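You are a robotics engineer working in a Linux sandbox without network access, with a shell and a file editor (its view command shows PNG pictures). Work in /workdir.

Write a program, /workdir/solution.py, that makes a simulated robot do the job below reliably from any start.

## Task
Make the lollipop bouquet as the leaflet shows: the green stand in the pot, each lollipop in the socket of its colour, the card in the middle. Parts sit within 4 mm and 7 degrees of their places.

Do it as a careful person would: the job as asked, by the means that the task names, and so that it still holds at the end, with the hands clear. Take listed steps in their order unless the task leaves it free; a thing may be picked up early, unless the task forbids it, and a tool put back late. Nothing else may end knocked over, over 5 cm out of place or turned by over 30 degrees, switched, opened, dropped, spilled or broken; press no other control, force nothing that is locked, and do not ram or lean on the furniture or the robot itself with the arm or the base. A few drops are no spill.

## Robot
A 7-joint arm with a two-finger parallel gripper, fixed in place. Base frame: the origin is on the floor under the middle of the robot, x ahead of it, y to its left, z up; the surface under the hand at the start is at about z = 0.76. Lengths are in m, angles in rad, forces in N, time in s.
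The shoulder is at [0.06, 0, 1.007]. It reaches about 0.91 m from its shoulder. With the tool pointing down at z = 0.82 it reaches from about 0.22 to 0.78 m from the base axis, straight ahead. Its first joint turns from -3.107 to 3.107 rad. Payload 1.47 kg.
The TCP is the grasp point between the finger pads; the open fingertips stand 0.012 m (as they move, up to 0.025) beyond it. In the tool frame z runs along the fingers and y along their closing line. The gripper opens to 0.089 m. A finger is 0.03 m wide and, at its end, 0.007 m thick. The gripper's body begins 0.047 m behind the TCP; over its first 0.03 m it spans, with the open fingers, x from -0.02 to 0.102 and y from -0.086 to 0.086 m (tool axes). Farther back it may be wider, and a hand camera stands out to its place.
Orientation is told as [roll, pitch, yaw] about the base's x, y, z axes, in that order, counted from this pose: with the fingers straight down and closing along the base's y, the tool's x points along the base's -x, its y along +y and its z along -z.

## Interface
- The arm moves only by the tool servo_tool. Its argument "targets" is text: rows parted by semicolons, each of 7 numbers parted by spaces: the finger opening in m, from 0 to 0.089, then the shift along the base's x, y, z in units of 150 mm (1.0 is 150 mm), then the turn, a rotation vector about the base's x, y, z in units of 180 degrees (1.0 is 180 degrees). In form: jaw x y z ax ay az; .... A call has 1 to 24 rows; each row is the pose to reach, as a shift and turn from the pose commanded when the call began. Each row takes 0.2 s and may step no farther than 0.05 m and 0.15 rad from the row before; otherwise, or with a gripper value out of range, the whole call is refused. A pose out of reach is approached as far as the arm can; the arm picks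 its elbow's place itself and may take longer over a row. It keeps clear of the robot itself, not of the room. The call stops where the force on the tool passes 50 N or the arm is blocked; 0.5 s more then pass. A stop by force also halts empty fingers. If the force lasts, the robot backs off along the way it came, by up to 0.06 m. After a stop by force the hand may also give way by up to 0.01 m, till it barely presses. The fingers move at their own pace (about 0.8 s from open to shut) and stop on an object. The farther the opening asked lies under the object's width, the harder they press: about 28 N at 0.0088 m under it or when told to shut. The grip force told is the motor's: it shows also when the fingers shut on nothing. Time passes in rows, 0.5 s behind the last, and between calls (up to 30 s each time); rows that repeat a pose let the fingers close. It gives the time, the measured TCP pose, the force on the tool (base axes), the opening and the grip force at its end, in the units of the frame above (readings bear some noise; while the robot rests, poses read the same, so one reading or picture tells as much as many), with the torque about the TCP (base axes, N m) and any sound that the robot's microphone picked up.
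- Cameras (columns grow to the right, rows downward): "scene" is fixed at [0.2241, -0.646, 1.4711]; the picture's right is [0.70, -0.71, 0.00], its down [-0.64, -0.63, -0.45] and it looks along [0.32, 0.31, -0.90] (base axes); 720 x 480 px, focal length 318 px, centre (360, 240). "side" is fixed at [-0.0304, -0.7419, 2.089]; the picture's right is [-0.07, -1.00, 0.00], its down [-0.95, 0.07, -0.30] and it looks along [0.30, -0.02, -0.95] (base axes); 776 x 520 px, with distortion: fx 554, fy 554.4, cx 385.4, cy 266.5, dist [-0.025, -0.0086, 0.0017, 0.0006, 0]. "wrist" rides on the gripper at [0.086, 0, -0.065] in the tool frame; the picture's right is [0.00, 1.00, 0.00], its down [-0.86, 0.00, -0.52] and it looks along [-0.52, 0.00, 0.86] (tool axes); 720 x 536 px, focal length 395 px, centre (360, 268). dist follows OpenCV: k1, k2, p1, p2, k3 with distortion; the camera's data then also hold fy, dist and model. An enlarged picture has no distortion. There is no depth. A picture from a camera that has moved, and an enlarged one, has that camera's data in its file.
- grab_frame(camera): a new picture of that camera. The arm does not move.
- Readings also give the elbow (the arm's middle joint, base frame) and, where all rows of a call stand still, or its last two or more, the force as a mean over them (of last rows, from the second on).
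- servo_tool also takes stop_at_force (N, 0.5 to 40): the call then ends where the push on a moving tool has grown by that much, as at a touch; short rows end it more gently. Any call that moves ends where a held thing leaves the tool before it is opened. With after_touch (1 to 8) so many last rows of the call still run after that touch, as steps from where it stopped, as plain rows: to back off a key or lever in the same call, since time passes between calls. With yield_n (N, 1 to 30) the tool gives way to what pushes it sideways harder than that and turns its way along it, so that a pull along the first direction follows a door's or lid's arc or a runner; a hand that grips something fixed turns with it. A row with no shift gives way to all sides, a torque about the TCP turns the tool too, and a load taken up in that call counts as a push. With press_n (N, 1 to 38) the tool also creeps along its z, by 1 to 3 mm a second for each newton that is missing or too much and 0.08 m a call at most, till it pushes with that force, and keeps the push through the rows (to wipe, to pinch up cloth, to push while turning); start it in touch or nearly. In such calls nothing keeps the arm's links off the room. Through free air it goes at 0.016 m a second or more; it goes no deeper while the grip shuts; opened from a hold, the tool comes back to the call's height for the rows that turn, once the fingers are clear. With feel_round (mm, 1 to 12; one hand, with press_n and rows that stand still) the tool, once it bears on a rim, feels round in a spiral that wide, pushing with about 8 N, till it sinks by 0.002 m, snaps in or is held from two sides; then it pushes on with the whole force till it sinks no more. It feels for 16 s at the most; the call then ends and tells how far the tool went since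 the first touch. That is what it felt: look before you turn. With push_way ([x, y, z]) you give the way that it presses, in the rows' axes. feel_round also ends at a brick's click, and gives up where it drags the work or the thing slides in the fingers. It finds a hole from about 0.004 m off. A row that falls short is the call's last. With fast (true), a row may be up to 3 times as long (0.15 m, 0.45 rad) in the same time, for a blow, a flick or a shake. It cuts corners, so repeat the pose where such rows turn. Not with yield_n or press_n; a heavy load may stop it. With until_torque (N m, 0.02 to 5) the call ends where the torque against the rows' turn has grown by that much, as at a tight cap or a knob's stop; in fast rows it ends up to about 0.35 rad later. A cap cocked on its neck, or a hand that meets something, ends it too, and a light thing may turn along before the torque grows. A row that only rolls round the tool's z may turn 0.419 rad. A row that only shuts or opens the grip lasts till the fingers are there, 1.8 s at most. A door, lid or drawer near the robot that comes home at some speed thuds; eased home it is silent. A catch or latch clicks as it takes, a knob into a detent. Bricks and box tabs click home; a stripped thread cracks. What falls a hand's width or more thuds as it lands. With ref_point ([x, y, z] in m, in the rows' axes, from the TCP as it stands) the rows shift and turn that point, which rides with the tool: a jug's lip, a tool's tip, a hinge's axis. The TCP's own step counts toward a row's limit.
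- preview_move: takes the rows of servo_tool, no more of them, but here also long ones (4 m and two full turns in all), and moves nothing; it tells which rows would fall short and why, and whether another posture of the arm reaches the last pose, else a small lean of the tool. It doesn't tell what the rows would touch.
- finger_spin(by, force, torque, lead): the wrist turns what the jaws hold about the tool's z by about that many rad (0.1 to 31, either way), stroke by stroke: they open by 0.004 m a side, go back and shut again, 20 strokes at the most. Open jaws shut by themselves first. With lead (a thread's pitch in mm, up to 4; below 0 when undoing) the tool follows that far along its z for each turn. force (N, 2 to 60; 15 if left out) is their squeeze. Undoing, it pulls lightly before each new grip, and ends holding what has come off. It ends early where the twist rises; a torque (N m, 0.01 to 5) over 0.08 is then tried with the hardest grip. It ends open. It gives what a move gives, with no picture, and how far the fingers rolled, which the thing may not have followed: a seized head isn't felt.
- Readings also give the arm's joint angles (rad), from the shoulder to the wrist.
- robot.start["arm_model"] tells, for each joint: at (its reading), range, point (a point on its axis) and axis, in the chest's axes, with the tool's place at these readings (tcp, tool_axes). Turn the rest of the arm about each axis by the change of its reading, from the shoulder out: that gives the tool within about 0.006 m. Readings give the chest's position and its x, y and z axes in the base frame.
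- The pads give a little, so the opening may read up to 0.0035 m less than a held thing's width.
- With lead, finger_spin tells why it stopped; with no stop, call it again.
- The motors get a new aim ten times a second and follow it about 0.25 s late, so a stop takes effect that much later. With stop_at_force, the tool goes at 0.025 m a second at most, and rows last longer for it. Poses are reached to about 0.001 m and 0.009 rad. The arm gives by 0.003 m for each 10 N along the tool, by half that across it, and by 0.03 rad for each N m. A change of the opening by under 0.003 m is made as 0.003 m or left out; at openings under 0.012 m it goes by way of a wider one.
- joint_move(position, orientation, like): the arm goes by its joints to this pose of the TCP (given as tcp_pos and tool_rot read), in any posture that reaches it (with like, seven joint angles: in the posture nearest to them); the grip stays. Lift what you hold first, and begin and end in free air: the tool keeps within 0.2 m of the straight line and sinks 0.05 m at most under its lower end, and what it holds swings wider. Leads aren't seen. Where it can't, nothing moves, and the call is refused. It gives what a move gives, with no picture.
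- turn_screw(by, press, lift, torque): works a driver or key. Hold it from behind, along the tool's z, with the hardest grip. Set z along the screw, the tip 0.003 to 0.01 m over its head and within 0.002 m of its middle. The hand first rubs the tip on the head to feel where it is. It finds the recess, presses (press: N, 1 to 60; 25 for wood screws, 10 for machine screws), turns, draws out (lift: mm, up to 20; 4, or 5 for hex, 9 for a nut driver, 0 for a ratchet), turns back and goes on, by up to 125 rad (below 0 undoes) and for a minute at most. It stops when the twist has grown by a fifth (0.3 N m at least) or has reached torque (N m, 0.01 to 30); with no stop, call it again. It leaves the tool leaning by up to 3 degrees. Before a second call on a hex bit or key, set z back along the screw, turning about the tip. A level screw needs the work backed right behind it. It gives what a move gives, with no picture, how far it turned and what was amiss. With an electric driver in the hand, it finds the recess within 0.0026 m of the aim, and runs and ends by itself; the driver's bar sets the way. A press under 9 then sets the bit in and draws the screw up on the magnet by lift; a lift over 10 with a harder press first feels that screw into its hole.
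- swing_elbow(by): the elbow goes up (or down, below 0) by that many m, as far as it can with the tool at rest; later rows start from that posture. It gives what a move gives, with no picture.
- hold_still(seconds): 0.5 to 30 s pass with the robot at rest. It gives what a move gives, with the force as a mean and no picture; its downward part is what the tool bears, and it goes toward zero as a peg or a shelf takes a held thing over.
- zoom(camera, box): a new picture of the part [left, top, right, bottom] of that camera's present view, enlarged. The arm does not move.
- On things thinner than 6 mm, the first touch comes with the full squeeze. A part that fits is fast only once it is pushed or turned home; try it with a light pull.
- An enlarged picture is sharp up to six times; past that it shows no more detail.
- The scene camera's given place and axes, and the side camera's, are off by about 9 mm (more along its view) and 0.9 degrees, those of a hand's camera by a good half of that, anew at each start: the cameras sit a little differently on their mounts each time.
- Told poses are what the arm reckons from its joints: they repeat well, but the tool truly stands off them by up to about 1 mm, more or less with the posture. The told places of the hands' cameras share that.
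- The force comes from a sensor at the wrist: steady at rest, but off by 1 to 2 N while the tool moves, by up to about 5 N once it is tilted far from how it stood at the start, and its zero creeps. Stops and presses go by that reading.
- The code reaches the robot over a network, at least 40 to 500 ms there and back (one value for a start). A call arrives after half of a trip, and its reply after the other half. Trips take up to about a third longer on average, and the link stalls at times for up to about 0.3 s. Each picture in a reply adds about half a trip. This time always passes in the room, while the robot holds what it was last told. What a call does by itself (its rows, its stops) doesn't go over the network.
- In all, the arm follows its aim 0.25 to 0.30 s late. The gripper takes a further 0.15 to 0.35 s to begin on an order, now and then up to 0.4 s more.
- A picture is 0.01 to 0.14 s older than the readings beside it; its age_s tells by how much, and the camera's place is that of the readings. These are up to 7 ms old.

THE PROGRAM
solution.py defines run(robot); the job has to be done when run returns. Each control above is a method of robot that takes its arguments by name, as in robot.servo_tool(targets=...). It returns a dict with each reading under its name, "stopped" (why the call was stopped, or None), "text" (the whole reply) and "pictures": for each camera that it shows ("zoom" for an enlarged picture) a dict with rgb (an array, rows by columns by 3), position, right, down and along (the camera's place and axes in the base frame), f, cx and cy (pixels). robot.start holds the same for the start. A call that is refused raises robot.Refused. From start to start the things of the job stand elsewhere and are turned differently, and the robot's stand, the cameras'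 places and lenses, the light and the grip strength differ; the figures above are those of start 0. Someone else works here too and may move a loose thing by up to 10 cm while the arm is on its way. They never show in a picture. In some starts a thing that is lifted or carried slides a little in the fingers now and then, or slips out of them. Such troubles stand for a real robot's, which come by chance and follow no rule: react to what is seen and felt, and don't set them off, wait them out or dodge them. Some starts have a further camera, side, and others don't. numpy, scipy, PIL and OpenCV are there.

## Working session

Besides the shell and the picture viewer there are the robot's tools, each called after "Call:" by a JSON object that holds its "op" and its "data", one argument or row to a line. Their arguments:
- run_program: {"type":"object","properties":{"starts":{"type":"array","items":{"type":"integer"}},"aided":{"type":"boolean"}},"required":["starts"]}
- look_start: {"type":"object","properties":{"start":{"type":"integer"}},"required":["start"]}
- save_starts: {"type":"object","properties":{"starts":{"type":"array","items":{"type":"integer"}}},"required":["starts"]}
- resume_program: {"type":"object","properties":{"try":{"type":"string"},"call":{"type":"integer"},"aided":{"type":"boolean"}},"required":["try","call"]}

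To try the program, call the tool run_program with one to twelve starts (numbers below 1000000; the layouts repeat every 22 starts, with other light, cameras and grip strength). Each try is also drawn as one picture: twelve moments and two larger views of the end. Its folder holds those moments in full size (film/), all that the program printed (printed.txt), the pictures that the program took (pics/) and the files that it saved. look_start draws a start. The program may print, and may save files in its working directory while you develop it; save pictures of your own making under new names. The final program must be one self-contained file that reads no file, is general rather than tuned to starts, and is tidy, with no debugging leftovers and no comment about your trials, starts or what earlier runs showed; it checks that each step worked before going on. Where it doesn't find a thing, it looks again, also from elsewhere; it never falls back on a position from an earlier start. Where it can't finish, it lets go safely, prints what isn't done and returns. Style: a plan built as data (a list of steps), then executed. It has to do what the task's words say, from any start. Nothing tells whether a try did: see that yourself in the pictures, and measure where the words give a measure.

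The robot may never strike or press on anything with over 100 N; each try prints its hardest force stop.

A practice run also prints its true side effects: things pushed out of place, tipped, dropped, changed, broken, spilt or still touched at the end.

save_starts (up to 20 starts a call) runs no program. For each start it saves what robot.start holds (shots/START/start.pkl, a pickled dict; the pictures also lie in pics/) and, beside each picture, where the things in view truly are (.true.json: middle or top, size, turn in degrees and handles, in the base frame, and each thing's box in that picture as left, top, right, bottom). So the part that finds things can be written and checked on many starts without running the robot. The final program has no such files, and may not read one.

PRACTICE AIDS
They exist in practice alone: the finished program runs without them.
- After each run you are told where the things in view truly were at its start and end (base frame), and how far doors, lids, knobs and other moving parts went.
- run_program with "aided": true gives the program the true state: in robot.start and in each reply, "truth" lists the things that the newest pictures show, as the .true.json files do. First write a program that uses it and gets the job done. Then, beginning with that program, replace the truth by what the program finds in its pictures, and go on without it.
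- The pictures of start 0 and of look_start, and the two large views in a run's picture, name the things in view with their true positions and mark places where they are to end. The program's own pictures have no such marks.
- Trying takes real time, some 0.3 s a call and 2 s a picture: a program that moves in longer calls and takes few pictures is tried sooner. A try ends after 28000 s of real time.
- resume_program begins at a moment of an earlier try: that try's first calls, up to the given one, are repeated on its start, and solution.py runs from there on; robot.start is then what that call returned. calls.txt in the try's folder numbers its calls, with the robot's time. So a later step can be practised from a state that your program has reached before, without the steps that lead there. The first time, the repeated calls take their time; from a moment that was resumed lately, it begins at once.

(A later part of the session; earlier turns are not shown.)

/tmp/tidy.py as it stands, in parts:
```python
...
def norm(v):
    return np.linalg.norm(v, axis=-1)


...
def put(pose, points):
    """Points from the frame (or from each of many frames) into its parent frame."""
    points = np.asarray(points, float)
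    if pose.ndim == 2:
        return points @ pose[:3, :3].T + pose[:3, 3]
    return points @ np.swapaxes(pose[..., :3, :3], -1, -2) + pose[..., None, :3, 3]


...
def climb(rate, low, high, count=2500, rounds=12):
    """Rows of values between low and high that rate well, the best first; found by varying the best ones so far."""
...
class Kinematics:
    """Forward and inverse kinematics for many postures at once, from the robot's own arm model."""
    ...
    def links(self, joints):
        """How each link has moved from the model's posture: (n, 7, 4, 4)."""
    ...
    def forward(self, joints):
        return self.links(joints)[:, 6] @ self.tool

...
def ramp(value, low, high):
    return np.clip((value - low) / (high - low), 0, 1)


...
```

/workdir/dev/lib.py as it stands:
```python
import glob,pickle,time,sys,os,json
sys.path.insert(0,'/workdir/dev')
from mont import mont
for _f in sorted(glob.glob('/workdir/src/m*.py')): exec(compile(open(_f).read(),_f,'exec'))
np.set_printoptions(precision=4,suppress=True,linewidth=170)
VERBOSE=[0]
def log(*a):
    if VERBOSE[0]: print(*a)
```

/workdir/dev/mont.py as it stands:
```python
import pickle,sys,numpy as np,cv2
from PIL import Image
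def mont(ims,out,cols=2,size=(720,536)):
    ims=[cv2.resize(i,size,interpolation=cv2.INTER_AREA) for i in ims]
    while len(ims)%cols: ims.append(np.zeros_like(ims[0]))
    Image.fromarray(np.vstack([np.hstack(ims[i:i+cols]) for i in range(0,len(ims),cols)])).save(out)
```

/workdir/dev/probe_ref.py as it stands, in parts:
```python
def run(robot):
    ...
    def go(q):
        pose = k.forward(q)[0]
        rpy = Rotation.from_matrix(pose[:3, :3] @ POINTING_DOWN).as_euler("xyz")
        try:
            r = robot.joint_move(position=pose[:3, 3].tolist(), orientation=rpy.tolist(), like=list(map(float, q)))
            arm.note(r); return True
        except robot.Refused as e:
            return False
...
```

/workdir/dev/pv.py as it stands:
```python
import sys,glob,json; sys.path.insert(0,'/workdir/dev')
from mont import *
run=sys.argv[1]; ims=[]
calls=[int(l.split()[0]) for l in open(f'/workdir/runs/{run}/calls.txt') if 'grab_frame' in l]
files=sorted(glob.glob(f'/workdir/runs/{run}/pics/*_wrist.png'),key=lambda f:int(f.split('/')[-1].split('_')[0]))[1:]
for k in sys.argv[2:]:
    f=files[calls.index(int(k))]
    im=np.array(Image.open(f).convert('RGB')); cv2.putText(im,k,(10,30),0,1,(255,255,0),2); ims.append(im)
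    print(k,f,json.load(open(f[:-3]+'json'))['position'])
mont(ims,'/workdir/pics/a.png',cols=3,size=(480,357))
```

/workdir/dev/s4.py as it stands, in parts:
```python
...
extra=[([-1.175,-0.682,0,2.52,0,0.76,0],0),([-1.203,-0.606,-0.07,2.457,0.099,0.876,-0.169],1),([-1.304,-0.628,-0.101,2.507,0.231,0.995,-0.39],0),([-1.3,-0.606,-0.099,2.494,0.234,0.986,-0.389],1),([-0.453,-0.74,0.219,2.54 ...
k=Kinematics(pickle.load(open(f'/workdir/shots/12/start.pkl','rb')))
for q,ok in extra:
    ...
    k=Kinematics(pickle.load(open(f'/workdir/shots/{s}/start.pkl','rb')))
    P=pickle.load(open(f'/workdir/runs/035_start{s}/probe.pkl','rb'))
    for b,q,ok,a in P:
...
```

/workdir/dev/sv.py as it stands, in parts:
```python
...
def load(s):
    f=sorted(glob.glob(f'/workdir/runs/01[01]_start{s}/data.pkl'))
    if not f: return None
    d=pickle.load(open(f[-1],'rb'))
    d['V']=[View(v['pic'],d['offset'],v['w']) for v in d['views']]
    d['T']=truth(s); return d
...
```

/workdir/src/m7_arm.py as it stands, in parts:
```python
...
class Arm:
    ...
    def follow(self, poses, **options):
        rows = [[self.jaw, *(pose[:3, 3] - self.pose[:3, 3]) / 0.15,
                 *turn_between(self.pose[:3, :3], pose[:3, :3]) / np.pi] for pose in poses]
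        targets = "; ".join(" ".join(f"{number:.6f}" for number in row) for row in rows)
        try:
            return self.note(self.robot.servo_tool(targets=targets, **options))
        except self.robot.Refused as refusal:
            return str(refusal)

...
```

```bash
cd /workdir; cat > dev/s5.py <<'E'
import sys; sys.path.insert(0,'/workdir/dev')
from lib import *
extra=[([-1.175,-0.682,0,2.52,0,0.76,0],0),([-1.203,-0.606,-0.07,2.457,0.099,0.876,-0.169],1),([-1.304,-0.628,-0.101,2.507,0.231,0.995,-0.39],0),([-1.3,-0.606,-0.099,2.494,0.234,0.986,-0.389],1),([-0.453,-0.74,0.219,2.543,-0.856,1.675,2.764],0),([-0.609,-0.628,0.145,2.417,-0.667,1.672,2.538],1),([-1.536,-0.595,-0.101,2.594,0.531,0.899,-0.497],1),([-1.406,-0.652,-0.055,2.589,0.265,0.811,-0.253],0),([-0.465,-0.769,0.169,2.581,-0.327,0.713,0.334],0),([-1.237,-0.693,-0.053,2.56,0.115,0.87,-0.199],0),([-1.276,-0.708,-0.008,2.585,-0.001,0.723,-0.009],0),([-1.707,-0.485,-0.267,2.604,1.005,1.054,-0.944],1)]
k=Kinematics(pickle.load(open(f'/workdir/shots/12/start.pkl','rb')))
D=[(np.array(q),ok) for q,ok in extra]*2
for s in (12,9):
    D+=[(a if ok else q,ok) for b,q,ok,a in pickle.load(open(f'/workdir/runs/035_start{s}/probe.pkl','rb'))]
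Q=np.array([d[0] for d in D]); OK=np.array([d[1] for d in D],bool)
L=k.links(Q)
E=put(L[:,2],k.points[3][None])[:,0]; A=L[:,2,:3,:3]@k.axes[3]; U=L[:,2,:3,:3]@k.axes[2]; W=np.cross(A,U)
def rate(rows):
    P=E[None]+rows[:,None,2:3]*A+rows[:,None,3:4]*U+rows[:,None,4:5]*W
    d=norm(P[...,:2]-rows[:,None,:2])-rows[:,5:6]
    return -(3*ramp(-d[:,OK],-0.003,0.003).sum(1)+ramp(d[:,~OK],-0.003,0.003).sum(1))
b=climb(rate,[-0.2,0.05,-0.1,-0.1,-0.1,0.03],[0.0,0.3,0.1,0.1,0.1,0.2],rounds=25)
print(b[:5],rate(b[:5]),(~OK).sum())
r=b[0]; P=E+r[2]*A+r[3]*U+r[4]*W; d=norm(P[:,:2]-r[:2])-r[5]
print('accepted least',np.sort(d[OK])[:8]); 
for q,x in zip(Q[~OK],d[~OK]):
    if x>0.003: print(q.round(2),round(x,3),k.forward(q)[0][:3,3].round(2))
E
python3 dev/s5.py
```

```text
[[-0.1229  0.226  -0.058   0.0951  0.0677  0.1387]
 [-0.119   0.2189 -0.0596  0.1     0.0713  0.1304]
 [-0.1205  0.2153 -0.0622  0.099   0.0648  0.1231]
 [-0.123   0.2291 -0.0588  0.0954  0.0656  0.1386]
 [-0.1191  0.2292 -0.0608  0.0941  0.0669  0.1367]] [-23.3796 -23.6595 -23.9479 -23.9562 -23.9982] 62
accepted least [-0.0249  0.0021  0.0027  0.0036  0.0048  0.0052  0.0077  0.0082]
[-0.45 -0.74  0.22  2.54 -0.86  1.68  2.76] 0.044 [ 0.2  -0.23  1.11]
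[-0.46 -0.77  0.17  2.58 -0.33  0.71  0.33] 0.041 [ 0.42 -0.15  1.1 ]
[-0.45 -0.74  0.22  2.54 -0.86  1.68  2.76] 0.044 [ 0.2  -0.23  1.11]
[-0.46 -0.77  0.17  2.58 -0.33  0.71  0.33] 0.041 [ 0.42 -0.15  1.1 ]
[-0.49 -0.75 -0.1   2.67  1.84 -0.03  0.43] 0.064 [ 0.36 -0.29  1.1 ]
[ 0.03 -0.72  0.86  1.75 -0.32  1.61 -2.57] 0.04 [0.26 0.28 1.28]
[-1.38 -0.46 -0.56  2.62  0.02  0.19  2.73] 0.01 [-0.09 -0.45  1.02]
[ 0.53 -0.71  0.8   2.34  1.48  1.16 -1.73] 0.129 [-0.05  0.48  1.11]
[-0.45 -0.43 -0.36  1.82  0.45  1.42  1.64] 0.151 [ 0.39 -0.23  1.25]
[ 0.62 -0.67  0.86  2.2   0.93  2.44  2.66] 0.13 [-0.16  0.16  1.1 ]
[-1.99 -0.6  -0.73  2.46 -0.25 -0.07  0.92] 0.004 [-0.42 -0.21  1.21]
[ 0.49 -0.3   0.86  1.3   0.69  2.02  0.65] 0.101 [-0.09  0.36  1.29]
[ 0.37 -0.26  0.65  2.2   1.14  1.92 -1.61] 0.139 [0.   0.37 1.1 ]
[-0.52 -0.78  0.25  2.66  0.6   0.76  2.05] 0.023 [ 0.44 -0.05  1.04]
[-0.65 -0.72  0.25  1.81  0.34  1.9  -2.67] 0.019 [0.32 0.01 1.25]
[ 0.41 -0.47  0.64  2.57  1.32  1.75 -0.95] 0.117 [-0.02  0.35  1.02]
[-1.97 -0.75 -0.56  2.58 -0.7   0.13  1.74] 0.024 [-0.3  -0.28  1.17]
[ 0.07 -0.67  0.63  2.31 -0.93  0.3  -2.54] 0.078 [0.42 0.35 1.24]
```

```bash
cd /workdir; awk '$2>455 && $2<600' runs/032_start12/calls.txt | tr '\n' ';' | sed 's/ s / /g; s/servo_tool/S/g; s/joint_move/J/g; s/grab_frame/G/g'; echo; grep -A60 "== carry card" runs/034_start12/log.txt | cut -c1-200 | head -70
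```

```text
252 455.5 J;253 457.0 J;254 458.7 J;255 459.6 J;256 459.7 G;257 462.4 S;258 462.4 G;259 463.5 S;260 466.9 S;261 466.9 G;262 468.3 S;263 472.2 S;264 472.3 G;265 473.4 J;266 474.9 J;267 475.8 J;268 475.9 G;269 479.5 S;270 479.6 G;271 480.9 S;272 481.0 G;273 482.3 S;274 482.3 G;275 483.7 S;276 485.9 S;277 486.0 G;278 487.8 S;279 489.4 S;280 489.4 G;281 491.1 S;282 494.8 S;283 494.9 G;284 498.4 S;285 499.4 J;286 499.4 G;287 503.1 S;288 503.2 G;289 504.5 S;290 506.9 S;291 506.9 G;292 508.8 S;293 512.0 S;294 512.1 G;295 515.5 S;296 516.4 J;297 516.5 G;298 520.1 S;299 520.2 G;300 521.5 S;301 523.8 S;302 523.9 G;303 525.7 S;304 529.3 S;305 529.4 G;306 532.9 S;307 534.0 J;308 534.0 G;309 537.7 S;310 537.7 G;311 539.1 S;312 541.4 S;313 541.5 G;314 543.3 S;315 546.6 S;316 546.7 G;317 550.0 S;318 551.0 J;319 551.0 G;320 554.7 S;321 554.8 G;322 556.1 S;323 558.5 S;324 558.5 G;325 560.4 S;326 562.0 S;327 562.1 G;328 563.7 S;329 566.8 S;330 566.8 G;331 570.1 S;332 570.9 S;333 572.4 J;334 573.6 J;335 574.6 J;336 574.7 G;337 578.2 S;338 579.8 S;339 581.2 S;340 584.3 S;341 585.5 J;342 587.4 J;343 589.5 J;344 590.5 J;345 592.1 S;346 592.1 G;347 594.1 J;348 594.2 G;349 595.4 J;350 595.5 G;351 596.7 J;352 596.8 G;353 598.7 J;
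== carry card stand 1 0.02 1.0 3.03
    . 454.2 [ 120.5 -466.3  966. ] 0.0199 0.1 [ 1.6  0.5 -1.4]  
route 3 [36. 29.] 0.05 0.06 3
    . 455.2 [ 113.6 -437.6 1015.9] 0.0199 0.0 [ 1.3  0.3 -0.9]  
jump off by 0.01 
    . 457.2 [ 146.5 -591.9  985.3] 0.0199 0.1 [ 1.4  0.4 -0.1]  
jump off by 0.12 [ 0.11 -0.   -0.12 -0.    0.02  0.01 -0.01]
    . 458.2 [ 155.7 -629.4  935.6] 0.0199 0.1 [ 1.5  0.1 -0.4]  
jump off by 0.05 
  picture 73
    track 0.86 0.87 59 59 0.2
  refit card 0.86 59 [ 0.6 -0.5  0.6] [-0.1 -0.6  0.2]
    . 460.9 [ 176.5 -649.4  901.9] 0.0199 0.0 [ 1.5  0.4 -0.6]  
  picture 74
    track 0.81 0.8 111 112 0.5
  refit card 0.8 53 [0.3 0.1 0.1] [ 0.  -0.1 -0.1]
    . 462.1 [ 177.7 -649.   900.9] 0.0199 0.1 [ 1.4  0.2 -0.8]  
    . 465.3 [ 195.2 -664.2  874.7] 0.0199 0.1 [ 1.4  0.3 -0.2]  
  picture 75
    track 0.8 0.8 161 162 0.4
  refit card 0.8 50 [ 0.2 -0.4 -0.1] [ 0.1 -0.1 -0.2]
    . 467.0 [ 195.2 -664.1  874.8] 0.0061 27.2 [ 1.4  0.3 -0.2]  
    . 471.0 [ 195.2 -664.2  954.8] 0.0061 26.9 [ 1.7  0.3 -0.6]  
  picture 76
    track 0.75 0.77 46 45 2.9
  held card 0.75 46 at [-44.6  -0.2 -32.8] tip [60.4  0.2 81.2] turn [-0.1  0.6  0.1]
route 1 [47. 16.] 0.05 0 4
    . 472.2 [ 195.8 -663.8 1004.1] 0.0061 27.0 [ 1.4  0.4 -0.5]  
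jump off by 0.01 
    . 473.5 [ 196.3 -532.6 1049.9] 0.0061 26.7 [ 1.7  0.1 -0.9]  
jump off by 0.05 
    . 474.8 [ 198.2 -401.5 1095.3] 0.0061 27.1 [ 1.6  0.2 -1.2]  
jump off by 0.01 
    . 475.7 [ 198.  -402.  1045.6] 0.0061 27.1 [ 1.4  0.2 -1.3]  
jump off by 0.02 
  picture 77
    track 0.79 0.78 45 45 0.8
  held card 0.76 92 at [-43.6  -0.  -33.2] tip [60.1  0.2 81.9] turn [ 0.  -0.6 -0. ]
    track 0.76 0.76 79 79 0.9
  refit stand 0.76 79 [ 1.8 -2.2 -0.5] [-0.   0.  -0.1]
    . 479.2 [ 217.9 -405.3  990. ] 0.0061 27.0 [ 1.4  0.3 -1.4]  
  picture 78
    track 0.73 0.69 45 47 6.7
  held card 0.72 90 at [-42.9  -0.  -32.5] tip [59.8  0.3 83.7] turn [-0.  -0.5  0. ]
    track 0.83 0.83 96 96 0.2
  refit stand 0.83 96 [-0.5  1.3 -0.2] [-0.  -0.   0.3]
    . 480.7 [ 217.9 -405.3  990.3] 0.0061 26.4 [ 1.5  0.1 -0.9]  
    . 482.6 [ 218.2 -405.4  982.8] 0.0061 26.6 [ 1.6  0.4 -0.4] stopped in row 7: the force on the tool changed by as much as was asked; the commanded pose now lies on the row's line, as far along as 
push card short 27.3
  picture 79
    track 0.77 0.78 34 34 2.4
  held card 0.77 34 at [-42.3   0.1 -32.9] tip [58.5  0.4 84.8] turn [-0.  -0.9  0. ]
    track 0.8 0.8 121 121 0.0
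  refit stand 0.8 121 [-0.3  0.4 -0.1] [-0.  0.  0.]
  seat card [  0.1  -0.  -27.6] [0.7 0.  0.1]
    . 484.3 [ 221.5 -405.4  987.2] 0.0061 26.9 [ 1.6  0.4 -1.1]  
    . 488.5 [ 221.3 -406.2  957.7] 0.0061 26.6 [ 1.8  0.3 -0.4] stopped in row 18: the force on the tool changed by as much as was asked; the commanded pose now lies on the row's line, as far along as
push card short 2.0
  picture 80
    track 0.8 0.81 22 22 0.9
  held card 0.8 22 at [-41.8   0.4 -33.4] tip [57.2  0.2 85.8] turn [ 0.1 -0.9 -0.1]
```

```bash
cd /workdir; python3 dev/pv.py 032_start12 274 277 280 283 291 294 302 305 330; grep -A90 "== carry card" runs/034_start12/log.txt | cut -c1-200 | sed -n 70,90p
```

```text
274 /workdir/runs/032_start12/pics/312_wrist.png [0.1105, -0.4118, 0.9822]
277 /workdir/runs/032_start12/pics/315_wrist.png [0.1113, -0.4138, 0.9742]
280 /workdir/runs/032_start12/pics/318_wrist.png [0.1179, -0.4115, 0.9719]
283 /workdir/runs/032_start12/pics/321_wrist.png [0.1175, -0.4123, 0.9539]
291 /workdir/runs/032_start12/pics/330_wrist.png [0.1118, -0.4127, 0.9737]
294 /workdir/runs/032_start12/pics/333_wrist.png [0.1184, -0.4133, 0.9594]
302 /workdir/runs/032_start12/pics/341_wrist.png [0.1119, -0.4141, 0.9748]
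305 /workdir/runs/032_start12/pics/345_wrist.png [0.1174, -0.4128, 0.9524]
330 /workdir/runs/032_start12/pics/371_wrist.png [0.1185, -0.4133, 0.9583]
    . 496.3 [ 197.4 -313.1 1050.9] 0.0199 0.1 [ 0.3  0.8 -0.5]  
jump off by 0.01 
    . 498.0 [ 233.9 -271.3 1073.9] 0.0199 0.1 [0.7 1.1 1.5]  
jump off by 0.01 
    . 499.0 [ 265.7 -309.2 1048.9] 0.0199 0.0 [0.8 0.9 1.6]  
jump off by 0.02 
    . 500.6 [ 265.  -308.3 1048.5] 0.088 0.1 [0.8 1.4 1.3]  
  picture 81
route 10 [47. 47.] 0 0.12 6
    . 501.7 [ 233.6 -271.7 1048.2] 0.088 0.0 [1.  1.1 1.8]  
jump off by 0.0 
    . 503.7 [ 195.9 -289.  1039.5] 0.088 0.1 [0.4 0.8 0.4]  
jump off by 0.03 
    . 505.7 [ 158.9 -307.2 1031. ] 0.088 0.0 [ 0.3  0.7 -1. ]  
jump off by 0.04 
    . 507.6 [ 121.7 -324.9 1022. ] 0.088 0.1 [ 1.3  0.3 -1.2]  
jump off by 0.04 
    . 509.6 [  84.3 -343.2 1013.1] 0.088 0.1 [ 2.2  0.6 -0.5]  
jump off by 0.08 
    . 510.5 [  96.8 -390.2 1013.1] 0.088 0.1 [ 2.4  0.7 -0.7]  
jump off by 0.1 
```

View /workdir/pics/a.png

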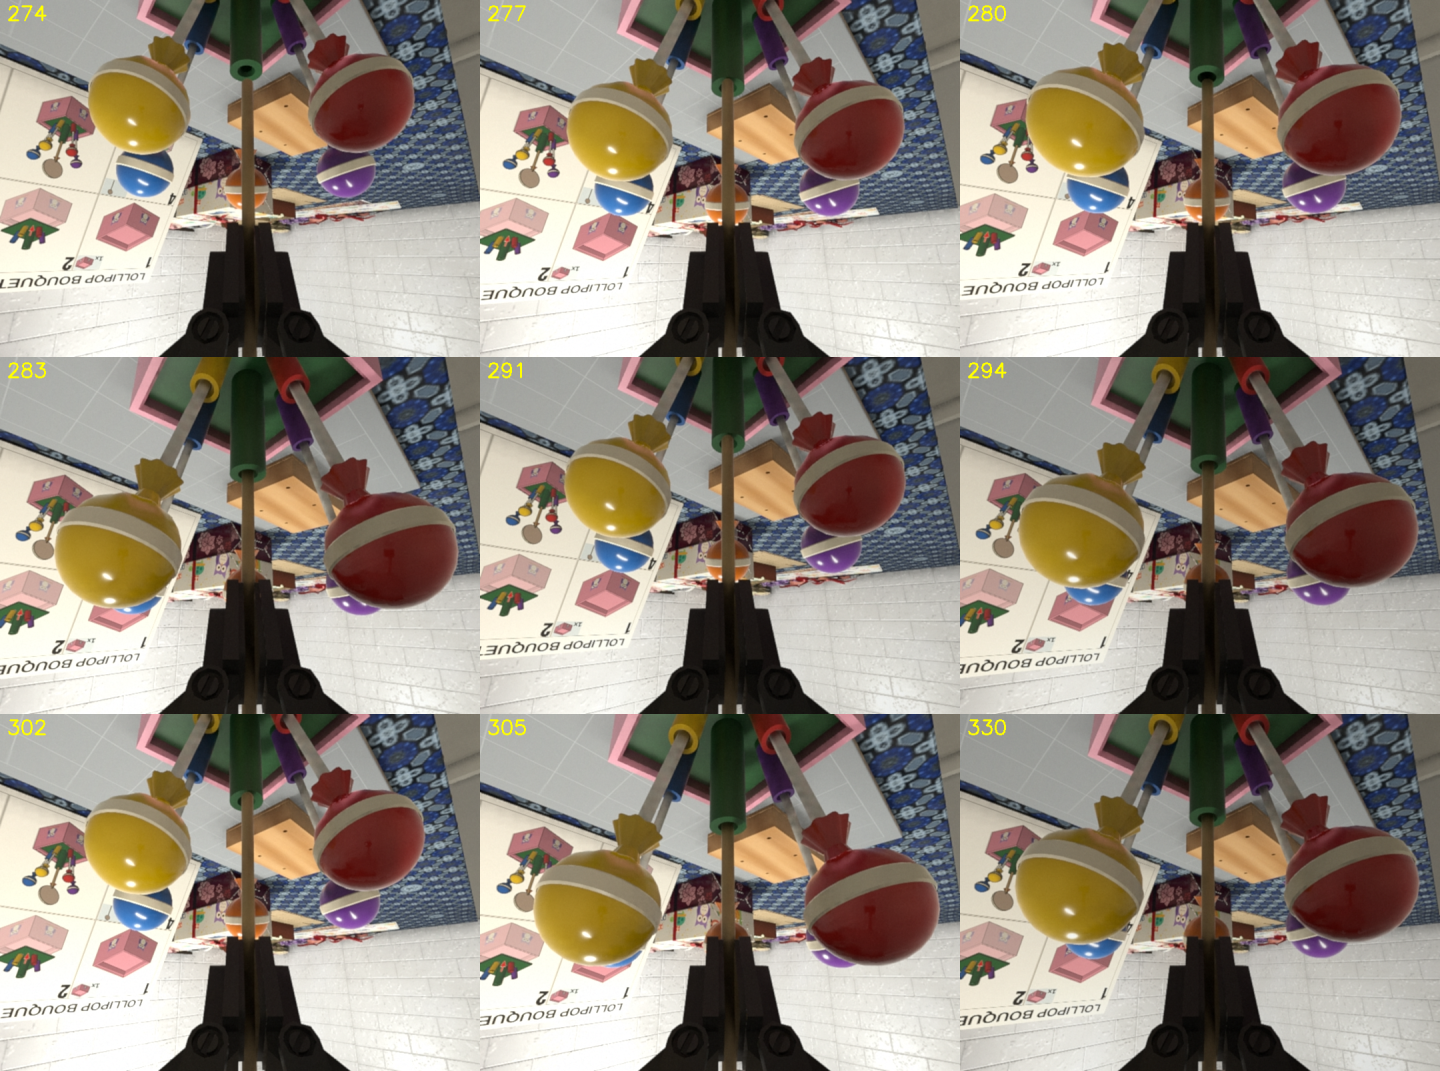

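```bash
cd /workdir; cat src/m5_fit.py src/m5b_models.py; for f in runs/0{27,29,30,34}_*/log.txt; do echo -n "$(basename $(dirname $f)): "; grep "^push" $f | awk '{printf "%s:%s ",substr($2,1,1),$4}'; echo; done
```

```text
# ---------------------------------------------------------------- fitting models to the edges in pictures
# A model's edges are rows of marks: a point on an edge, then the edge's direction there.

def line(a, b, count):
    a, b = np.asarray(a, float), np.asarray(b, float)
    return np.c_[np.linspace(a, b, 2 * count + 1)[1::2], np.tile(unit(b - a), (count, 1))]


def oblong(half_x, half_y, z, step):
    corners = np.array([[1, 1, 1], [-1, 1, 1], [-1, -1, 1], [1, -1, 1], [1, 1, 1]]) * [half_x, half_y, z]
    return np.vstack([line(a, b, int(norm(b - a) / step)) for a, b in zip(corners, corners[1:])])


def circle(centre, axis, radius, count):
    spokes = heading(np.arange(count) * 2 * np.pi / count) @ along(centre, axis)[:3, :3].T
    return np.c_[centre + radius * spokes, np.cross(unit(axis), spokes)]


def ball_outline(centre, radius, eye, count):
    sine = min(radius / norm(eye - centre), 0.9)
    return circle(centre + unit(eye - centre) * radius * sine, eye - centre, radius * np.sqrt(1 - sine ** 2), count)


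def rod_outline(a, b, radius, eye, count):
    axes = along(a, b - a, eye - a + 1e-6)
    sine = min(radius / max(local(axes, eye)[0], 1e-6), 0.9)
    offsets = radius * np.array([[sine, side * np.sqrt(1 - sine ** 2), 0] for side in (1, -1)]) @ axes[:3, :3].T
    return np.vstack([line(a + offset, b + offset, count) for offset in offsets])


def twist(values):
    return frame(values[:3], spin(values[3:6]))


def edge_peaks(view, pixels, normals, reach, most):
    """Offsets and strengths (0 to 1) of the clearest edges that cross each pixel's normal."""
    offsets = np.arange(-reach - 2, reach + 2.1, 0.5)
    across = pixels[:, None] + offsets[:, None] * normals[:, None]
    beside = (normals[:, ::-1] * [1.5, -1.5])[:, None]
    profile = sum(sample(view.smooth, across + side * beside) for side in (-1, 0, 1)) / 3
    slope = norm(gaussian_filter1d(profile, 1.4, axis=1, order=1))
    contrast = (slope / (norm(profile) + 60))[:, 1:-1]
    before, here, after = slope[:, :-2], slope[:, 1:-1], slope[:, 2:]
    strength = np.where((here > before) & (here >= after), contrast ** 2 / (contrast ** 2 + 0.012 ** 2), 0)
    exact = offsets[1:-1] + 0.25 * np.clip((before - after) / np.minimum(before - 2 * here + after, -1e-6), -1, 1)
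    rank = np.argsort(-np.where(strength > 0, contrast, 0) * np.exp(-(exact / reach) ** 2), axis=1)[:, :most]
    return np.take_along_axis(exact, rank, 1), np.take_along_axis(strength, rank, 1)


class Edges:
    """The edges near a model's marks, and how the marks move toward them as the model does (taken as linear).

    Steps are changes of the model's values, counted in their spreads."""

    def __init__(self, slopes, peaks, strengths):
        self.slopes, self.peaks, self.strengths = (np.float32(np.vstack(part)) for part in (slopes, peaks, strengths))
        self.prior = np.eye(self.slopes.shape[1])

    def agreement(self, steps, width):
        misses = (np.float32(steps) @ self.slopes.T)[..., None] - self.peaks
        return self.strengths * np.exp(-0.5 * np.minimum((misses / width) ** 2, 60))

    def ranked(self, steps, width):
        merit = 60 * self.agreement(steps, width).max(-1).mean(-1) - 0.5 * (steps ** 2).sum(-1)
        return steps[np.argsort(-merit)]

    def stiffness(self, weights):
        return (weights.sum(-1)[..., None] * self.slopes).swapaxes(-1, -2) @ self.slopes + self.prior

    def settle(self, steps, widths):
        for width in widths:
            weights = self.agreement(steps, width)
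            weights /= weights.sum(-1, keepdims=True) + 0.3
            pull = (weights * self.peaks).sum(-1) @ self.slopes
            steps = np.linalg.solve(self.stiffness(weights), pull[..., None])[..., 0]
        return self.ranked(steps, widths[-1] + 0.2)

    def search(self, steps):
        """Tries steps through a few edges each, drawn at first at random, then mostly from the best steps so far."""
        chance = np.random.default_rng(0)
        anywhere = np.float64(self.strengths.ravel()) ** 2 + 1e-9
        for keep in (0, 0.6, 0.6, 0.6, 0.6):
            odds = np.float64(self.agreement(steps, 1.5).reshape(len(steps), -1)) + 1e-9
            odds = keep * odds / odds.sum(1, keepdims=True) + (1 - keep) * anywhere / anywhere.sum()
            picks = np.vstack([chance.choice(len(row), (400 // len(odds), len(self.prior)), p=row) for row in odds])
            rows = self.slopes[picks // self.peaks.shape[1]]
            pull = (self.peaks.ravel()[picks, None] * rows).sum(1)
            tries = np.linalg.solve(rows.swapaxes(1, 2) @ rows + self.prior, pull[..., None])[..., 0]
            steps = self.settle(np.vstack([steps, self.ranked(tries, 2.0)[:12]]), (2.5, 1.5, 1.0))
            apart = np.abs((steps[:, None] - steps) @ self.slopes.T).mean(-1) > 0.7
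            steps = steps[(apart | ~np.tri(len(steps), k=-1, dtype=bool)).all(1)][:8]
        return steps


Sight = namedtuple("Sight", "view place marks")
Match = namedtuple("Match", "values doubt support")


def match(sights, spread, search=True):
    """Finds the values that lay marks onto edges, how doubtful each is, and each mark's support by an edge.

    sights(values) lists views, the marks that each shows, and place(values): their frame in the camera's.
    The values lie within about their spread of zero."""
    spread = np.asarray(spread, float)
    free = np.flatnonzero(spread)
    values, doubt = np.zeros((2, len(spread)))
    for wide in (search, False, False):
        steps, parts = values[free][None] / spread[free], []
        for view, place, marks in sights(values):
            if len(marks):
                pixels = view.pixels(put(place(values), marks[:, :3]))
                tangents = unit(view.pixels(put(place(values), marks[:, :3] + 1e-4 * marks[:, 3:])) - pixels)
                normals = tangents[:, ::-1] * [1, -1]
                moved = [view.pixels(put(place(values + 1e-3 * step), marks[:, :3])) for step in np.diag(spread)[free]]
                slopes = 1e3 * ((moved - pixels) * normals).sum(-1).T
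                reach = np.clip(2.5 * np.percentile(norm(slopes), 80), 5, 80) if wide else 5
                peaks, strengths = edge_peaks(view, pixels, normals, reach, 8 if wide else 3)
                parts.append((slopes, peaks + slopes @ steps.T, strengths))
        if not parts:
            return Match(values, spread, np.zeros(1))
        edges = Edges(*zip(*parts))
        steps = edges.settle(edges.search(steps) if wide else steps, (1.5, 1.0, 0.8, 0.7, 0.7))
        values[free] = steps[0] * spread[free]
    agreement = edges.agreement(steps[0], 1.0)
    doubt[free] = np.sqrt(np.diag(np.linalg.inv(edges.stiffness(agreement)))) * spread[free]
    return Match(values, doubt, agreement.max(-1))


def visible_marks(model, view, pose, others=(), held=False):
    """The marks of a model at this pose that the view shows."""
    eye = local(pose, view.eye)
    marks = model.edges(eye)
    pixels = view.project(put(pose, marks[:, :3]))
    marks = marks[view.contains(pixels) if held else view.shows(pixels)]
    if len(marks) and model.exact:
        marks = marks[~hidden(eye, marks[:, :3], model.bulk, -0.0004)]
    if len(marks):
        fingers = [solid.at(view.tool) for solid in finger_solids(view.opening)] if held else []
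        marks = marks[~hidden(view.eye, put(pose, marks[:, :3]), [*others, *fingers], 0.0005)]
    return marks


Fit = namedtuple("Fit", "pose doubt support marks")


def fit(model, views, pose, spread, others=(), about=None, held=False, search=True):
    """The model's pose that suits the views best; the spread is of shifts and turns of a frame, by default its own."""
    about = pose if about is None else about
    offset = inverse(about) @ pose

    def sights(values):
        return [Sight(view, lambda v, seen=inverse(view.pose) @ about: seen @ twist(v) @ offset,
                      visible_marks(model, view, about @ twist(values) @ offset, others, held)) for view in views]

    values, doubt, support = match(sights, spread, search)
    return Fit(about @ twist(values) @ offset, doubt, support.mean(), len(support))


def track(model, views, pose, spread, *others, **options):
    """Like fit, but it stays near the given pose unless one farther off suits the views clearly better."""
    near, far = (fit(model, views, pose, share * np.array(spread), *others, **options) for share in (0.4, 1.3))
    log("    track", round(near.support, 2), round(far.support, 2), near.marks, far.marks, round(norm(near.pose[:3, 3] - far.pose[:3, 3]) * 1e3, 1))
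    if far.support < near.support + 0.07 or far.marks < 0.6 * near.marks:
        return near
    return fit(model, views, far.pose, 0.4 * np.array(spread), *others, **options)


# ---------------------------------------------------------------- the edges of the things

# A thing's solids, its marks as seen from a place, spots that show it by their tints, and whether the solids are exact.
Model = namedtuple("Model", "bulk edges spots exact", defaults=[(), True])


def finger_edges(opening):
    y, z = opening / 2, fingertip(opening)
    marks = np.vstack([line((-0.015, y, z - 0.028), (-0.015, y, z - 0.006), 14),
                       line((-0.010, y, z - 0.0008), (0.010, y, z - 0.0008), 14),
                       line((0.0156, y + 0.0069, z - 0.011), (0.0156, y + 0.0069, z - 0.005), 6),
                       line((0.0148, y + 0.003, z - 0.0012), (0.0148, y + 0.006, z - 0.0012), 5)])
    return np.vstack([marks, marks * [1, -1, 1, 1, -1, 1]])


def pot_edges(eye):
    corners = [line((x, y, 0.004), (x, y, POT_RIM), 10) for x, y in grid(*[(-0.049, 0.049)] * 2)
               if (eye[0] / x > 1) != (eye[1] / y > 1)]
    return np.vstack([oblong(0.049, 0.049, POT_RIM, 0.006), oblong(0.045, 0.045, POT_RIM, 0.008),
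                      oblong(0.049, 0.049, 0, 0.008), *corners])


def stand_edges(eye):
    top = POST[:3, 3]
    marks = [oblong(0.0425, 0.0425, 0.006, 0.006), circle(top, Z, 0.009, 20), circle(top, Z, 0.0048, 12),
             rod_outline(0.02 * Z, top, 0.009, eye, 4)]
    for socket in SOCKETS.values():
        mouth, axis = socket[:3, 3], socket[:3, 2]
        marks += [circle(mouth, axis, 0.0062, 16), circle(mouth, axis, 0.0041, 10),
                  rod_outline(mouth, mouth + 0.028 * axis, 0.0062, eye, 4)]
    return np.vstack(marks)


def tip_edges(length, radius, eye):
    """The outline of a stick's rounded end."""
    marks = ball_outline((length - radius) * Z, radius, eye, 36)
    beyond = marks[:, 2] - marks[:, 2].mean()
    return marks[beyond > 0.6 * beyond.max()]


def lollipop_edges(eye):
    head = ball_outline(np.zeros(3), HEAD - 0.0001, eye, 56)
    band = np.vstack([circle(z * Z, Z, 0.0151, 28) for z in (-0.0026, 0.0027)])
    return np.vstack([head[np.abs(head[:, 2]) > 0.003], band[unit(band[:, :3]) @ unit(eye) > 0.4],
                      rod_outline(0.031 * Z, (STICK - 0.003) * Z, 0.00225, eye, 20), tip_edges(STICK, 0.00225, eye)])


def card_edges(eye):
    face = 0.002 * np.sign(eye[1]) * Y
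    rims = np.vstack([circle(face, Y, DISC, 40), circle(-face, Y, DISC, 40)])
    return np.vstack([rims[rims[:, 2] < DISC - 0.001], tip_edges(CARD_STICK, 0.0029, eye),
                      rod_outline(0.032 * Z, (CARD_STICK - 0.004) * Z, 0.0029, eye, 30)])


def table_edges(_):
    return np.vstack([line((-0.5, -0.195, -0.009), (0.43, -0.195, -0.009), 50),
                      line((0.43, -0.195, -0.009), (0.43, 0.1, -0.009), 30),
                      line((-0.375, 0.165, 0.118), (-0.235, 0.165, 0.118), 20),
                      line((-0.226, 0.170, 0.118), (-0.226, 0.220, 0.118), 10)])


def leaflet_edges(_):
    corners = put(LEAFLET_LEAN, [[-0.21, 0, 0.15], [-0.21, 0, 0.004], [0.21, 0, 0.004], [0.21, 0, 0.15]])
    return np.vstack([line(a, b, 30) for a, b in zip(corners, corners[1:])])


def holder_model(block):
    return Model([block], lambda eye: oblong(*block.half[:2], 0.030, 0.006),
                 [("wood", oblong(*0.8 * block.half[:2], 0.030, 0.01)[:, :3])])


BARE_HEAD = Model([], lambda eye: ball_outline(np.zeros(3), HEAD, eye, 36))
MODELS = {
    "board": Model([BOARD], lambda eye: oblong(0.2995, 0.1445, -0.0005, 0.012)),
    "table": Model([TABLE], table_edges, exact=False),
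    "gifts": Model([GIFTS, CLUTTER], table_edges, exact=False),
    "leaflet": Model([LEAFLET], leaflet_edges, exact=False),
    "holder": holder_model(HOLDER),
    "card holder": holder_model(CARD_HOLDER),
    "pot": Model(POT, pot_edges, [("pink", oblong(0.046, 0.046, POT_RIM - 0.002, 0.01)[:, :3])]),
    "stand": Model(STAND, stand_edges, [("green", oblong(0.037, 0.037, 0.006, 0.012)[:, :3])] + [
        (colour, put(SOCKETS[colour], np.outer([0.006, 0.011, 0.016], Z))) for colour in COLOURS]),
    "card": Model(CARD, card_edges, [("white", circle(np.zeros(3), Y, DISC - 0.002, 16)[:, :3]),
                                     ("wood", np.outer(span(0.036, 0.084, 0.006), Z)),
                                     ("wood", np.outer(span(0.090, 0.150, 0.006), Z))]),
    "bouquet": Model([cylinder(POT_RIM * Z, 0.18 * Z, 0.07)], None),
    **{colour: Model(LOLLIPOP, lollipop_edges, [(colour, grid(*[(-0.006, 0, 0.006)] * 2, (-0.007, 0.007)))])
       for colour in COLOURS}}

FLOOR = ("board", "table")
BOUQUET = ("pot", "stand", "card", *COLOURS)
THINGS = ("holder", "card holder", *BOUQUET)

# How far a thing may lie off its known pose, along and about its own axes.
SPREADS = {**dict.fromkeys(THINGS, (0.003, 0.003, 0.001, 0, 0, 0.04)),
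           "stand": (0.003, 0.003, 0.001, 0.004, 0.004, 0.04), "card": (0.002, 0.002, 0.001, 0.015, 0.015, 0.06),
           **dict.fromkeys(COLOURS, (0.0012, 0.003, 0.003, 0.04, 0.015, 0))}


def solids_of(poses, names=None, but=()):
    return [solid.at(pose) for name, pose in poses.items() if name in (names or poses) and name not in but
            for solid in MODELS[name].bulk]
027_start68: s:-0.0 r:-0.5 y:-0.1 p:-0.1 b:-1.7 o:-1.1 b:-0.4 o:-0.3 c:-2.4 
027_start70: s:-0.0 r:-0.4 y:0.2 b:-0.0 o:-0.1 p:0.1 c:-1.3 
027_start72: b:-1.3 o:-0.9 s:-0.0 b:0.1 o:-0.5 p:0.2 r:-2.1 y:-1.5 r:-0.2 y:-0.1 c:-1.5 
027_start74: s:-0.5 b:-0.8 p:-0.2 r:-2.0 y:-0.2 o:-1.6 r:0.2 o:-0.5 c:-1.7 
027_start77: b:-1.5 s:-0.2 r:-0.8 b:0.0 o:-0.3 p:0.3 y:-1.0 y:-0.3 c:27.2 c:-1.3 
027_start95: s:0.2 r:1.1 y:-0.4 b:31.6 b:32.1 b:31.4 b:0.3 o:0.4 p:0.0 c:0.5 
027_start97: b:-2.5 s:-0.2 r:8.2 r:1.8 b:-0.1 y:-1.7 b:-2.1 s:12.9 s:0.6 b:-0.0 p:-2.3 y:0.4 o:-1.9 p:1.0 o:0.8 c:-1.4 
027_start98: y:-1.7 s:-0.1 y:0.1 b:-0.5 o:-0.2 p:0.1 r:-1.2 r:-0.1 c:-1.7 
029_start113: y:-1.2 s:-0.1 r:0.1 y:0.6 b:0.1 o:-0.2 p:-0.1 c:-2.1 
029_start119: b:-1.7 s:0.1 r:-0.8 b:-0.6 y:-0.5 o:-0.3 p:-0.2 y:-0.3 p:-0.3 c:-2.0 
029_start89: y:-0.4 o:-1.3 s:-0.0 y:-0.0 b:-0.0 o:0.1 r:-0.1 p:-0.8 c:-2.8 
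029_start90: s:-0.2 r:-0.5 y:-0.4 p:-0.3 b:-1.6 o:-1.3 b:-0.5 o:-0.5 c:-2.0 
029_start92: s:-0.4 r:-0.1 b:0.1 o:-0.4 p:-0.3 y:-0.1 c:-1.9 
029_start96: s:-0.0 b:-0.8 p:-0.3 r:-1.3 y:31.5 y:-2.1 y:31.3 y:-1.7 y:31.2 y:31.5 y:31.8 y:31.8 y:31.7 y:32.1 y:31.6 y:31.5 y:31.8 y:-3.1 o:-1.6 r:0.1 y:-0.3 o:-0.7 c:-2.3 
029_start97: b:-1.4 b:-2.0 s:-0.1 r:7.6 r:0.5 b:-0.4 y:-1.4 o:0.7 p:-2.5 y:3.1 p:1.3 c:-2.3 
029_start99: b:-0.3 s:0.3 r:-0.5 b:0.7 o:-0.1 p:0.3 y:-0.6 y:0.3 c:-2.2 
030_start111: y:-0.8 o:-1.1 s:0.4 y:0.1 b:-0.1 o:-0.2 r:-0.3 p:-0.6 c:-2.0 
030_start112: s:-0.3 r:-0.4 y:-0.1 p:-0.6 b:-1.3 o:-1.6 b:-0.1 o:-0.3 c:-2.3 
030_start114: s:0.0 r:-0.3 y:-0.1 b:-0.1 o:-0.2 p:0.0 c:-2.0 
030_start117: s:0.6 r:0.2 y:-0.6 o:-0.3 p:-0.3 b:-0.1 c:-1.7 
030_start118: s:0.2 b:-0.8 p:-0.4 r:-1.9 y:-2.0 o:-2.2 r:-0.1 y:-0.1 o:-0.7 c:-2.1 
030_start120: y:-1.3 s:-0.5 y:-0.4 b:-0.5 o:-0.3 p:-0.2 r:-1.2 r:-0.7 c:-1.4 
030_start121: b:-0.1 s:-0.5 r:-0.5 b:-0.5 o:-0.8 p:-0.2 y:-1.5 y:-0.5 c:-2.1 
030_start135: y:-2.2 s:0.3 y:0.1 b:0.3 o:0.2 p:-0.4 r:-0.0 c:30.9 c:31.5 c:-1.7 
030_start141: s:-0.2 r:-1.1 o:-0.1 y:-0.5 p:-1.8 p:-0.3 
030_start88: s:0.2 r:0.2 o:0.2 p:-0.8 y:-2.2 b:-2.0 y:-0.6 b:-0.0 c:-1.9 
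030_start93: s:-0.3 y:-0.3 o:-0.4 r:-1.8 b:-0.8 p:-0.3 r:-0.2 c:-2.0 
030_start94: o:-0.9 s:-0.1 b:30.6 b:-0.6 o:0.1 p:0.5 r:-1.4 y:0.7 r:-0.2 y:0.4 c:-2.4 
034_start12: p:-1.2 s:-0.2 b:0.2 o:31.9 o:0.1 p:-0.3 r:-0.4 y:0.9 r:-0.2 y:0.3 c:27.3 c:2.0 
034_start17: s:0.5 r:0.5 b:-0.0 p:-0.4 y:0.1 o:0.2 c:-1.9 
034_start20: s:0.1 b:-0.2 p:0.3 y:-1.3 o:-0.1 r:0.4 y:0.1 c:-2.6 
034_start21: s:-0.2 y:-0.3 o:-0.7 p:-0.1 r:-1.0 b:-0.2 r:-0.4 c:1.6 
```

```bash
cd /workdir; grep -n "== \|^route\|stopped\|Trouble" runs/034_start20/log.txt | cut -c1-170 | grep -v "force on the tool changed" | sed -n 1,200p | grep -A12 "carry red"; grep -A48 "== carry red" runs/034_start20/log.txt | grep "^    \.\|route\|==" | cut -c1-200 | head -60
```

```text
410:== carry red board 0 0.036 0.46 -0.03
412:route 3 [35. 33.] 0.08 0.06 5
440:route 7 [46. 47.] 0.18 0 3
450:    . 373.7 [ 241.  -477.3  816.9] 0.018 0.1 [ 0.1  0.6 -0.3] stopped in row 12: the held thing left the tool; the commanded pose is now the measured one 
474:    raise Trouble("a move was stopped")
475:<run_path>.Trouble: a move was stopped
480:route 0 [-48.  47.] 0.12 0 4
491:route 10 [47. 47.] 0 0 1
495:route 10 [47. 47.] 0 0 1
499:route 10 [47. 47.] 0 0 1
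503:route 10 [47. 47.] 0 0 2
509:route 10 [47. 47.] 0 0 1
537:route 3 [47. 47.] 0 0 4
--
689:== carry red stand 0 0.046 1.0 3.76
690:route 2 [39. 47.] 0.05 0.25 4
717:route 3 [47. 32.] 0 0 3
751:== carry yellow stand 0 0.046 1.0 3.7
752:route 3 [29. 47.] 0.025 0.12 4
778:route 4 [47. 47.] 0.12 0.06 8
821:== carry card stand 1 0.02 1.0 3.07
823:route 3 [33. 29.] 0.025 0.06 3
847:route 3 [47. 19.] 0.08 0 3
876:route 3 [16. 47.] 0.025 0.12 4
887:route 10 [47. 47.] 0 0 4
897:route 10 [47. 47.] 0 0 2
922:== turn -37.0 3.2 0 2.0
== carry red board 0 0.036 0.46 -0.03
    . 334.8 [ 437.  -452.7  983.3] 0.036 0.1 [-0.7  0.2  0.1]  
route 3 [35. 33.] 0.08 0.06 5
    . 337.2 [ 411.1 -426.2 1063.5] 0.036 0.0 [-0.4  0.   0.4]  
    . 339.6 [ 440.3 -425.2 1028.9] 0.036 0.1 [-0.1 -0.1  0.2]  
    . 342.1 [ 469.7 -424.5  993.1] 0.036 0.0 [-0.2  0.8 -0.2]  
    . 344.5 [ 499.5 -424.3  957.4] 0.036 0.1 [-0.5  0.8  0.2]  
    . 346.0 [ 531.4 -451.7  877.9] 0.036 0.0 [-0.3  0.6 -0.2]  
    . 349.9 [ 542.3 -437.6  837. ] 0.036 0.0 [-0.1  0.9 -0.4]  
    . 352.2 [ 542.7 -437.6  836.5] 0.036 0.1 [-0.3  0.5 -0.2]  
    . 356.1 [ 550.2 -425.9  802.9] 0.036 0.0 [-0.3  0.7  0. ]  
    . 358.9 [ 550.4 -425.9  803.3] 0.0297 28.8 [-0.2  0.9  0.3]  
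    . 363.3 [ 549.8 -426.2  883.3] 0.0297 28.2 [ 0.   0.5 -0.1]  
route 7 [46. 47.] 0.18 0 3
    . 366.1 [ 392.  -457.4 1057. ] 0.0297 27.9 [-0.5  0.1 -0.2]  
    . 367.9 [ 234.  -488.2 1051.3] 0.0297 27.7 [-0.5  1.  -0.3]  
    . 369.6 [ 233.8 -488.6  870.8] 0.0297 27.7 [-0.1  0.5 -0.2]  
    . 373.7 [ 241.  -477.3  816.9] 0.018 0.1 [ 0.1  0.6 -0.3] stopped in row 12: the held thing left the tool; the commanded pose is now the measured one 
== carry red stand 0 0.046 1.0 3.76
route 2 [39. 47.] 0.05 0.25 4
    . 582.3 [ 361.3 -354.3 1004.7] 0.0384 0.0 [-0.7 -0.4  0.6]  
    . 584.6 [ 257.2 -325.3  961.7] 0.0384 0.0 [-0.4  0.2 -0.5]  
    . 586.7 [ 153.7 -295.3  919.3] 0.0384 0.0 [-0.1  0.5  0.2]  
    . 588.4 [ 205.2 -393.6  868.8] 0.0384 0.0 [-0.6  0.3  0.2]  
    . 590.0 [ 204.9 -394.6  869.4] 0.0465 0.1 [-0.2  0.2  0. ]  
    . 594.0 [ 203.8 -393.7  826.1] 0.0465 0.1 [-0.1  0.3  0.1]  
    . 596.3 [ 204.6 -394.   826. ] 0.0465 0.1 [0.  0.3 0.1]  
    . 599.9 [ 204.9 -394.8  790.6] 0.0465 0.2 [-0.4  0.1  0.1]  
    . 602.7 [ 204.9 -394.8  790.7] 0.0309 28.2 [-0.2  0.2  0.2]  
    . 607.1 [ 204.9 -394.6  870.5] 0.0309 27.9 [-0.1  0.5 -0.2]  
route 3 [47. 32.] 0 0 3
    . 610.0 [ 242.1 -410.1  924.9] 0.0309 28.2 [-0.1  0.8 -0.2]  
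    . 611.9 [ 279.4 -426.1  979.7] 0.0309 28.0 [-0.1  0.3 -0.3]  
    . 613.8 [ 316.2 -442.5 1033.8] 0.0309 27.8 [-0.2  0.2  0.3]  
    . 618.8 [ 321.7 -470.4  978.1] 0.0309 28.1 [-0.3  0.3  0.3]  
    . 621.4 [ 321.5 -470.4  977.9] 0.0309 28.0 [-0.3  0.2  0.1]  
    . 626.6 [ 330.3 -476.3  942.9] 0.0309 27.6 [-2.   1.2  3.3]  
```

```bash
cd /workdir; grep -h "thud\|left the tool\|leaves the tool" runs/0[23]*/log.txt | cut -c1-220 | head -60; grep -c "" /dev/null; grep -l "thud" runs/0[23]*/log.txt | wc -l; ls -d runs/0[23]*/log.txt | wc -l
```

```text
    . 251.0 [ 592.9 -460.5  839.1] 0.018 0.1 [ 0.  -0.3  0.3] stopped in row 8: the held thing left the tool; the commanded pose is now the measured one 
    . 212.1 [ 244.3 -641.9  891.6] 0.0065 0.1 [ 0.2  0.1 -0.2] stopped in row 11: the held thing left the tool; the commanded pose is now the measured one 
    . 143.6 [ 215.6 -648.1  891.5] 0.0063 0.1 [-0.4 -0.2 -0.1] stopped in row 11: the held thing left the tool; the commanded pose is now the measured one 
    . 384.4 [ 400.2 -550.   865.3] 0.0 20.5 [ 0.   0.  -0.1] stopped in row 12: the held thing left the tool; the commanded pose is now the measured one 
    . 237.9 [ 486.3 -536.4  833.3] 0.0 18.6 [0.2 0.2 0.2] stopped in row 8: the held thing left the tool; the commanded pose is now the measured one 
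    . 361.5 [ 536.  -494.   879.1] 0.018 0.0 [ 0.2  0.  -0.5] stopped in row 16: the held thing left the tool; the commanded pose is now the measured one 
    . 473.5 [368.4 201.7 871.4] 0.0175 0.1 [0.4 0.6 1.7] stopped in row 14: the held thing left the tool; the commanded pose is now the measured one 
    . 60.7 [ 303.1 -619.   938.4] 0.005 0.2 [ 0.2 -0.3 -0.3] the held thing left the tool; the commanded pose is now the measured one 
    . 225.2 [ 549.4 -301.6  860.2] 0.0182 0.1 [ 0.  -0.1 -0.6] stopped in row 12: the held thing left the tool; the commanded pose is now the measured one 
    . 183.5 [ 440.8 -410.7  906. ] 0.0179 0.1 [-0.5 -0.4  0.2] the held thing left the tool; the commanded pose is now the measured one 
    . 120.6 [ 157.1 -662.7  870. ] 0.0061 0.1 [0.1 0.2 0.3] stopped in row 7: the held thing left the tool; the commanded pose is now the measured one 
    . 235.3 [ 648.3 -369.   871.2] 0.0181 0.1 [1.4 0.6 0.2] stopped in row 1: the held thing left the tool; the commanded pose is now the measured one 
    . 76.3 [518.9 431.1 945.1] 0.0 20.9 [ 0.7  0.1 -0.2] the held thing left the tool; the commanded pose is now the measured one 
    . 510.4 [575.2 -28.7 822.2] 0.0179 0.2 [ 0.3 -0.2  0.5] stopped in row 12: the held thing left the tool; the commanded pose is now the measured one 
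    . 708.8 [341.5 545.7 827.3] 0.0182 0.0 [0.1 0.  0.1] stopped in row 7: the held thing left the tool; the commanded pose is now the measured one 
    . 62.3 [ 196.3 -507.9  875.3] 0.0069 0.1 [0.3 0.2 0.4] stopped in row 8: the held thing left the tool; the commanded pose is now the measured one 
    . 373.7 [ 241.  -477.3  816.9] 0.018 0.1 [ 0.1  0.6 -0.3] stopped in row 12: the held thing left the tool; the commanded pose is now the measured one 
0
0
73
```

```bash
cd /workdir; for d in runs/*/; do [ -f $d/pics/000_scene.png ] && [ ! -f $d/pics/000_side.png ] && echo $d; done | head; ls -d runs/*/ | wc -l; df -h . | tail -1
```

```text
129
/dev/vda        252G  8.0G   74G  10% /
```

Call:
{"op": "save_starts", "data": {
  "starts": [1006,1007,1008,1009,1010,1011,1012,1013,1014,1015,1016,1017,1018,1019,1020,1021,1022,1023,1024,1025]
}}

```text
shots/1006: start.pkl, pics/000_scene.true.json, pics/000_wrist.true.json, pics/000_side.true.json
shots/1007: start.pkl, pics/000_scene.true.json, pics/000_wrist.true.json, pics/000_side.true.json
shots/1008: start.pkl, pics/000_scene.true.json, pics/000_wrist.true.json, pics/000_side.true.json
shots/1009: start.pkl, pics/000_scene.true.json, pics/000_wrist.true.json, pics/000_side.true.json
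shots/1010: start.pkl, pics/000_scene.true.json, pics/000_wrist.true.json, pics/000_side.true.json
shots/1011: start.pkl, pics/000_scene.true.json, pics/000_wrist.true.json, pics/000_side.true.json
shots/1012: start.pkl, pics/000_scene.true.json, pics/000_wrist.true.json, pics/000_side.true.json
shots/1013: start.pkl, pics/000_scene.true.json, pics/000_wrist.true.json, pics/000_side.true.json
shots/1014: start.pkl, pics/000_scene.true.json, pics/000_wrist.true.json, pics/000_side.true.json
shots/1015: start.pkl, pics/000_scene.true.json, pics/000_wrist.true.json, pics/000_side.true.json
shots/1016: start.pkl, pics/000_scene.true.json, pics/000_wrist.true.json, pics/000_side.true.json
shots/1017: start.pkl, pics/000_scene.true.json, pics/000_wrist.true.json, pics/000_side.true.json
shots/1018: start.pkl, pics/000_scene.true.json, pics/000_wrist.true.json, pics/000_side.true.json
shots/1019: start.pkl, pics/000_scene.true.json, pics/000_wrist.true.json, pics/000_side.true.json
shots/1020: start.pkl, pics/000_scene.true.json, pics/000_wrist.true.json, pics/000_side.true.json
shots/1021: start.pkl, pics/000_scene.true.json, pics/000_wrist.true.json, pics/000_side.true.json
shots/1022: start.pkl, pics/000_scene.true.json, pics/000_wrist.true.json, pics/000_side.true.json
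shots/1023: start.pkl, pics/000_scene.true.json, pics/000_wrist.true.json, pics/000_side.true.json
shots/1024: start.pkl, pics/000_scene.true.json, pics/000_wrist.true.json, pics/000_side.true.json
shots/1025: start.pkl, pics/000_scene.true.json, pics/000_wrist.true.json, pics/000_side.true.json
```

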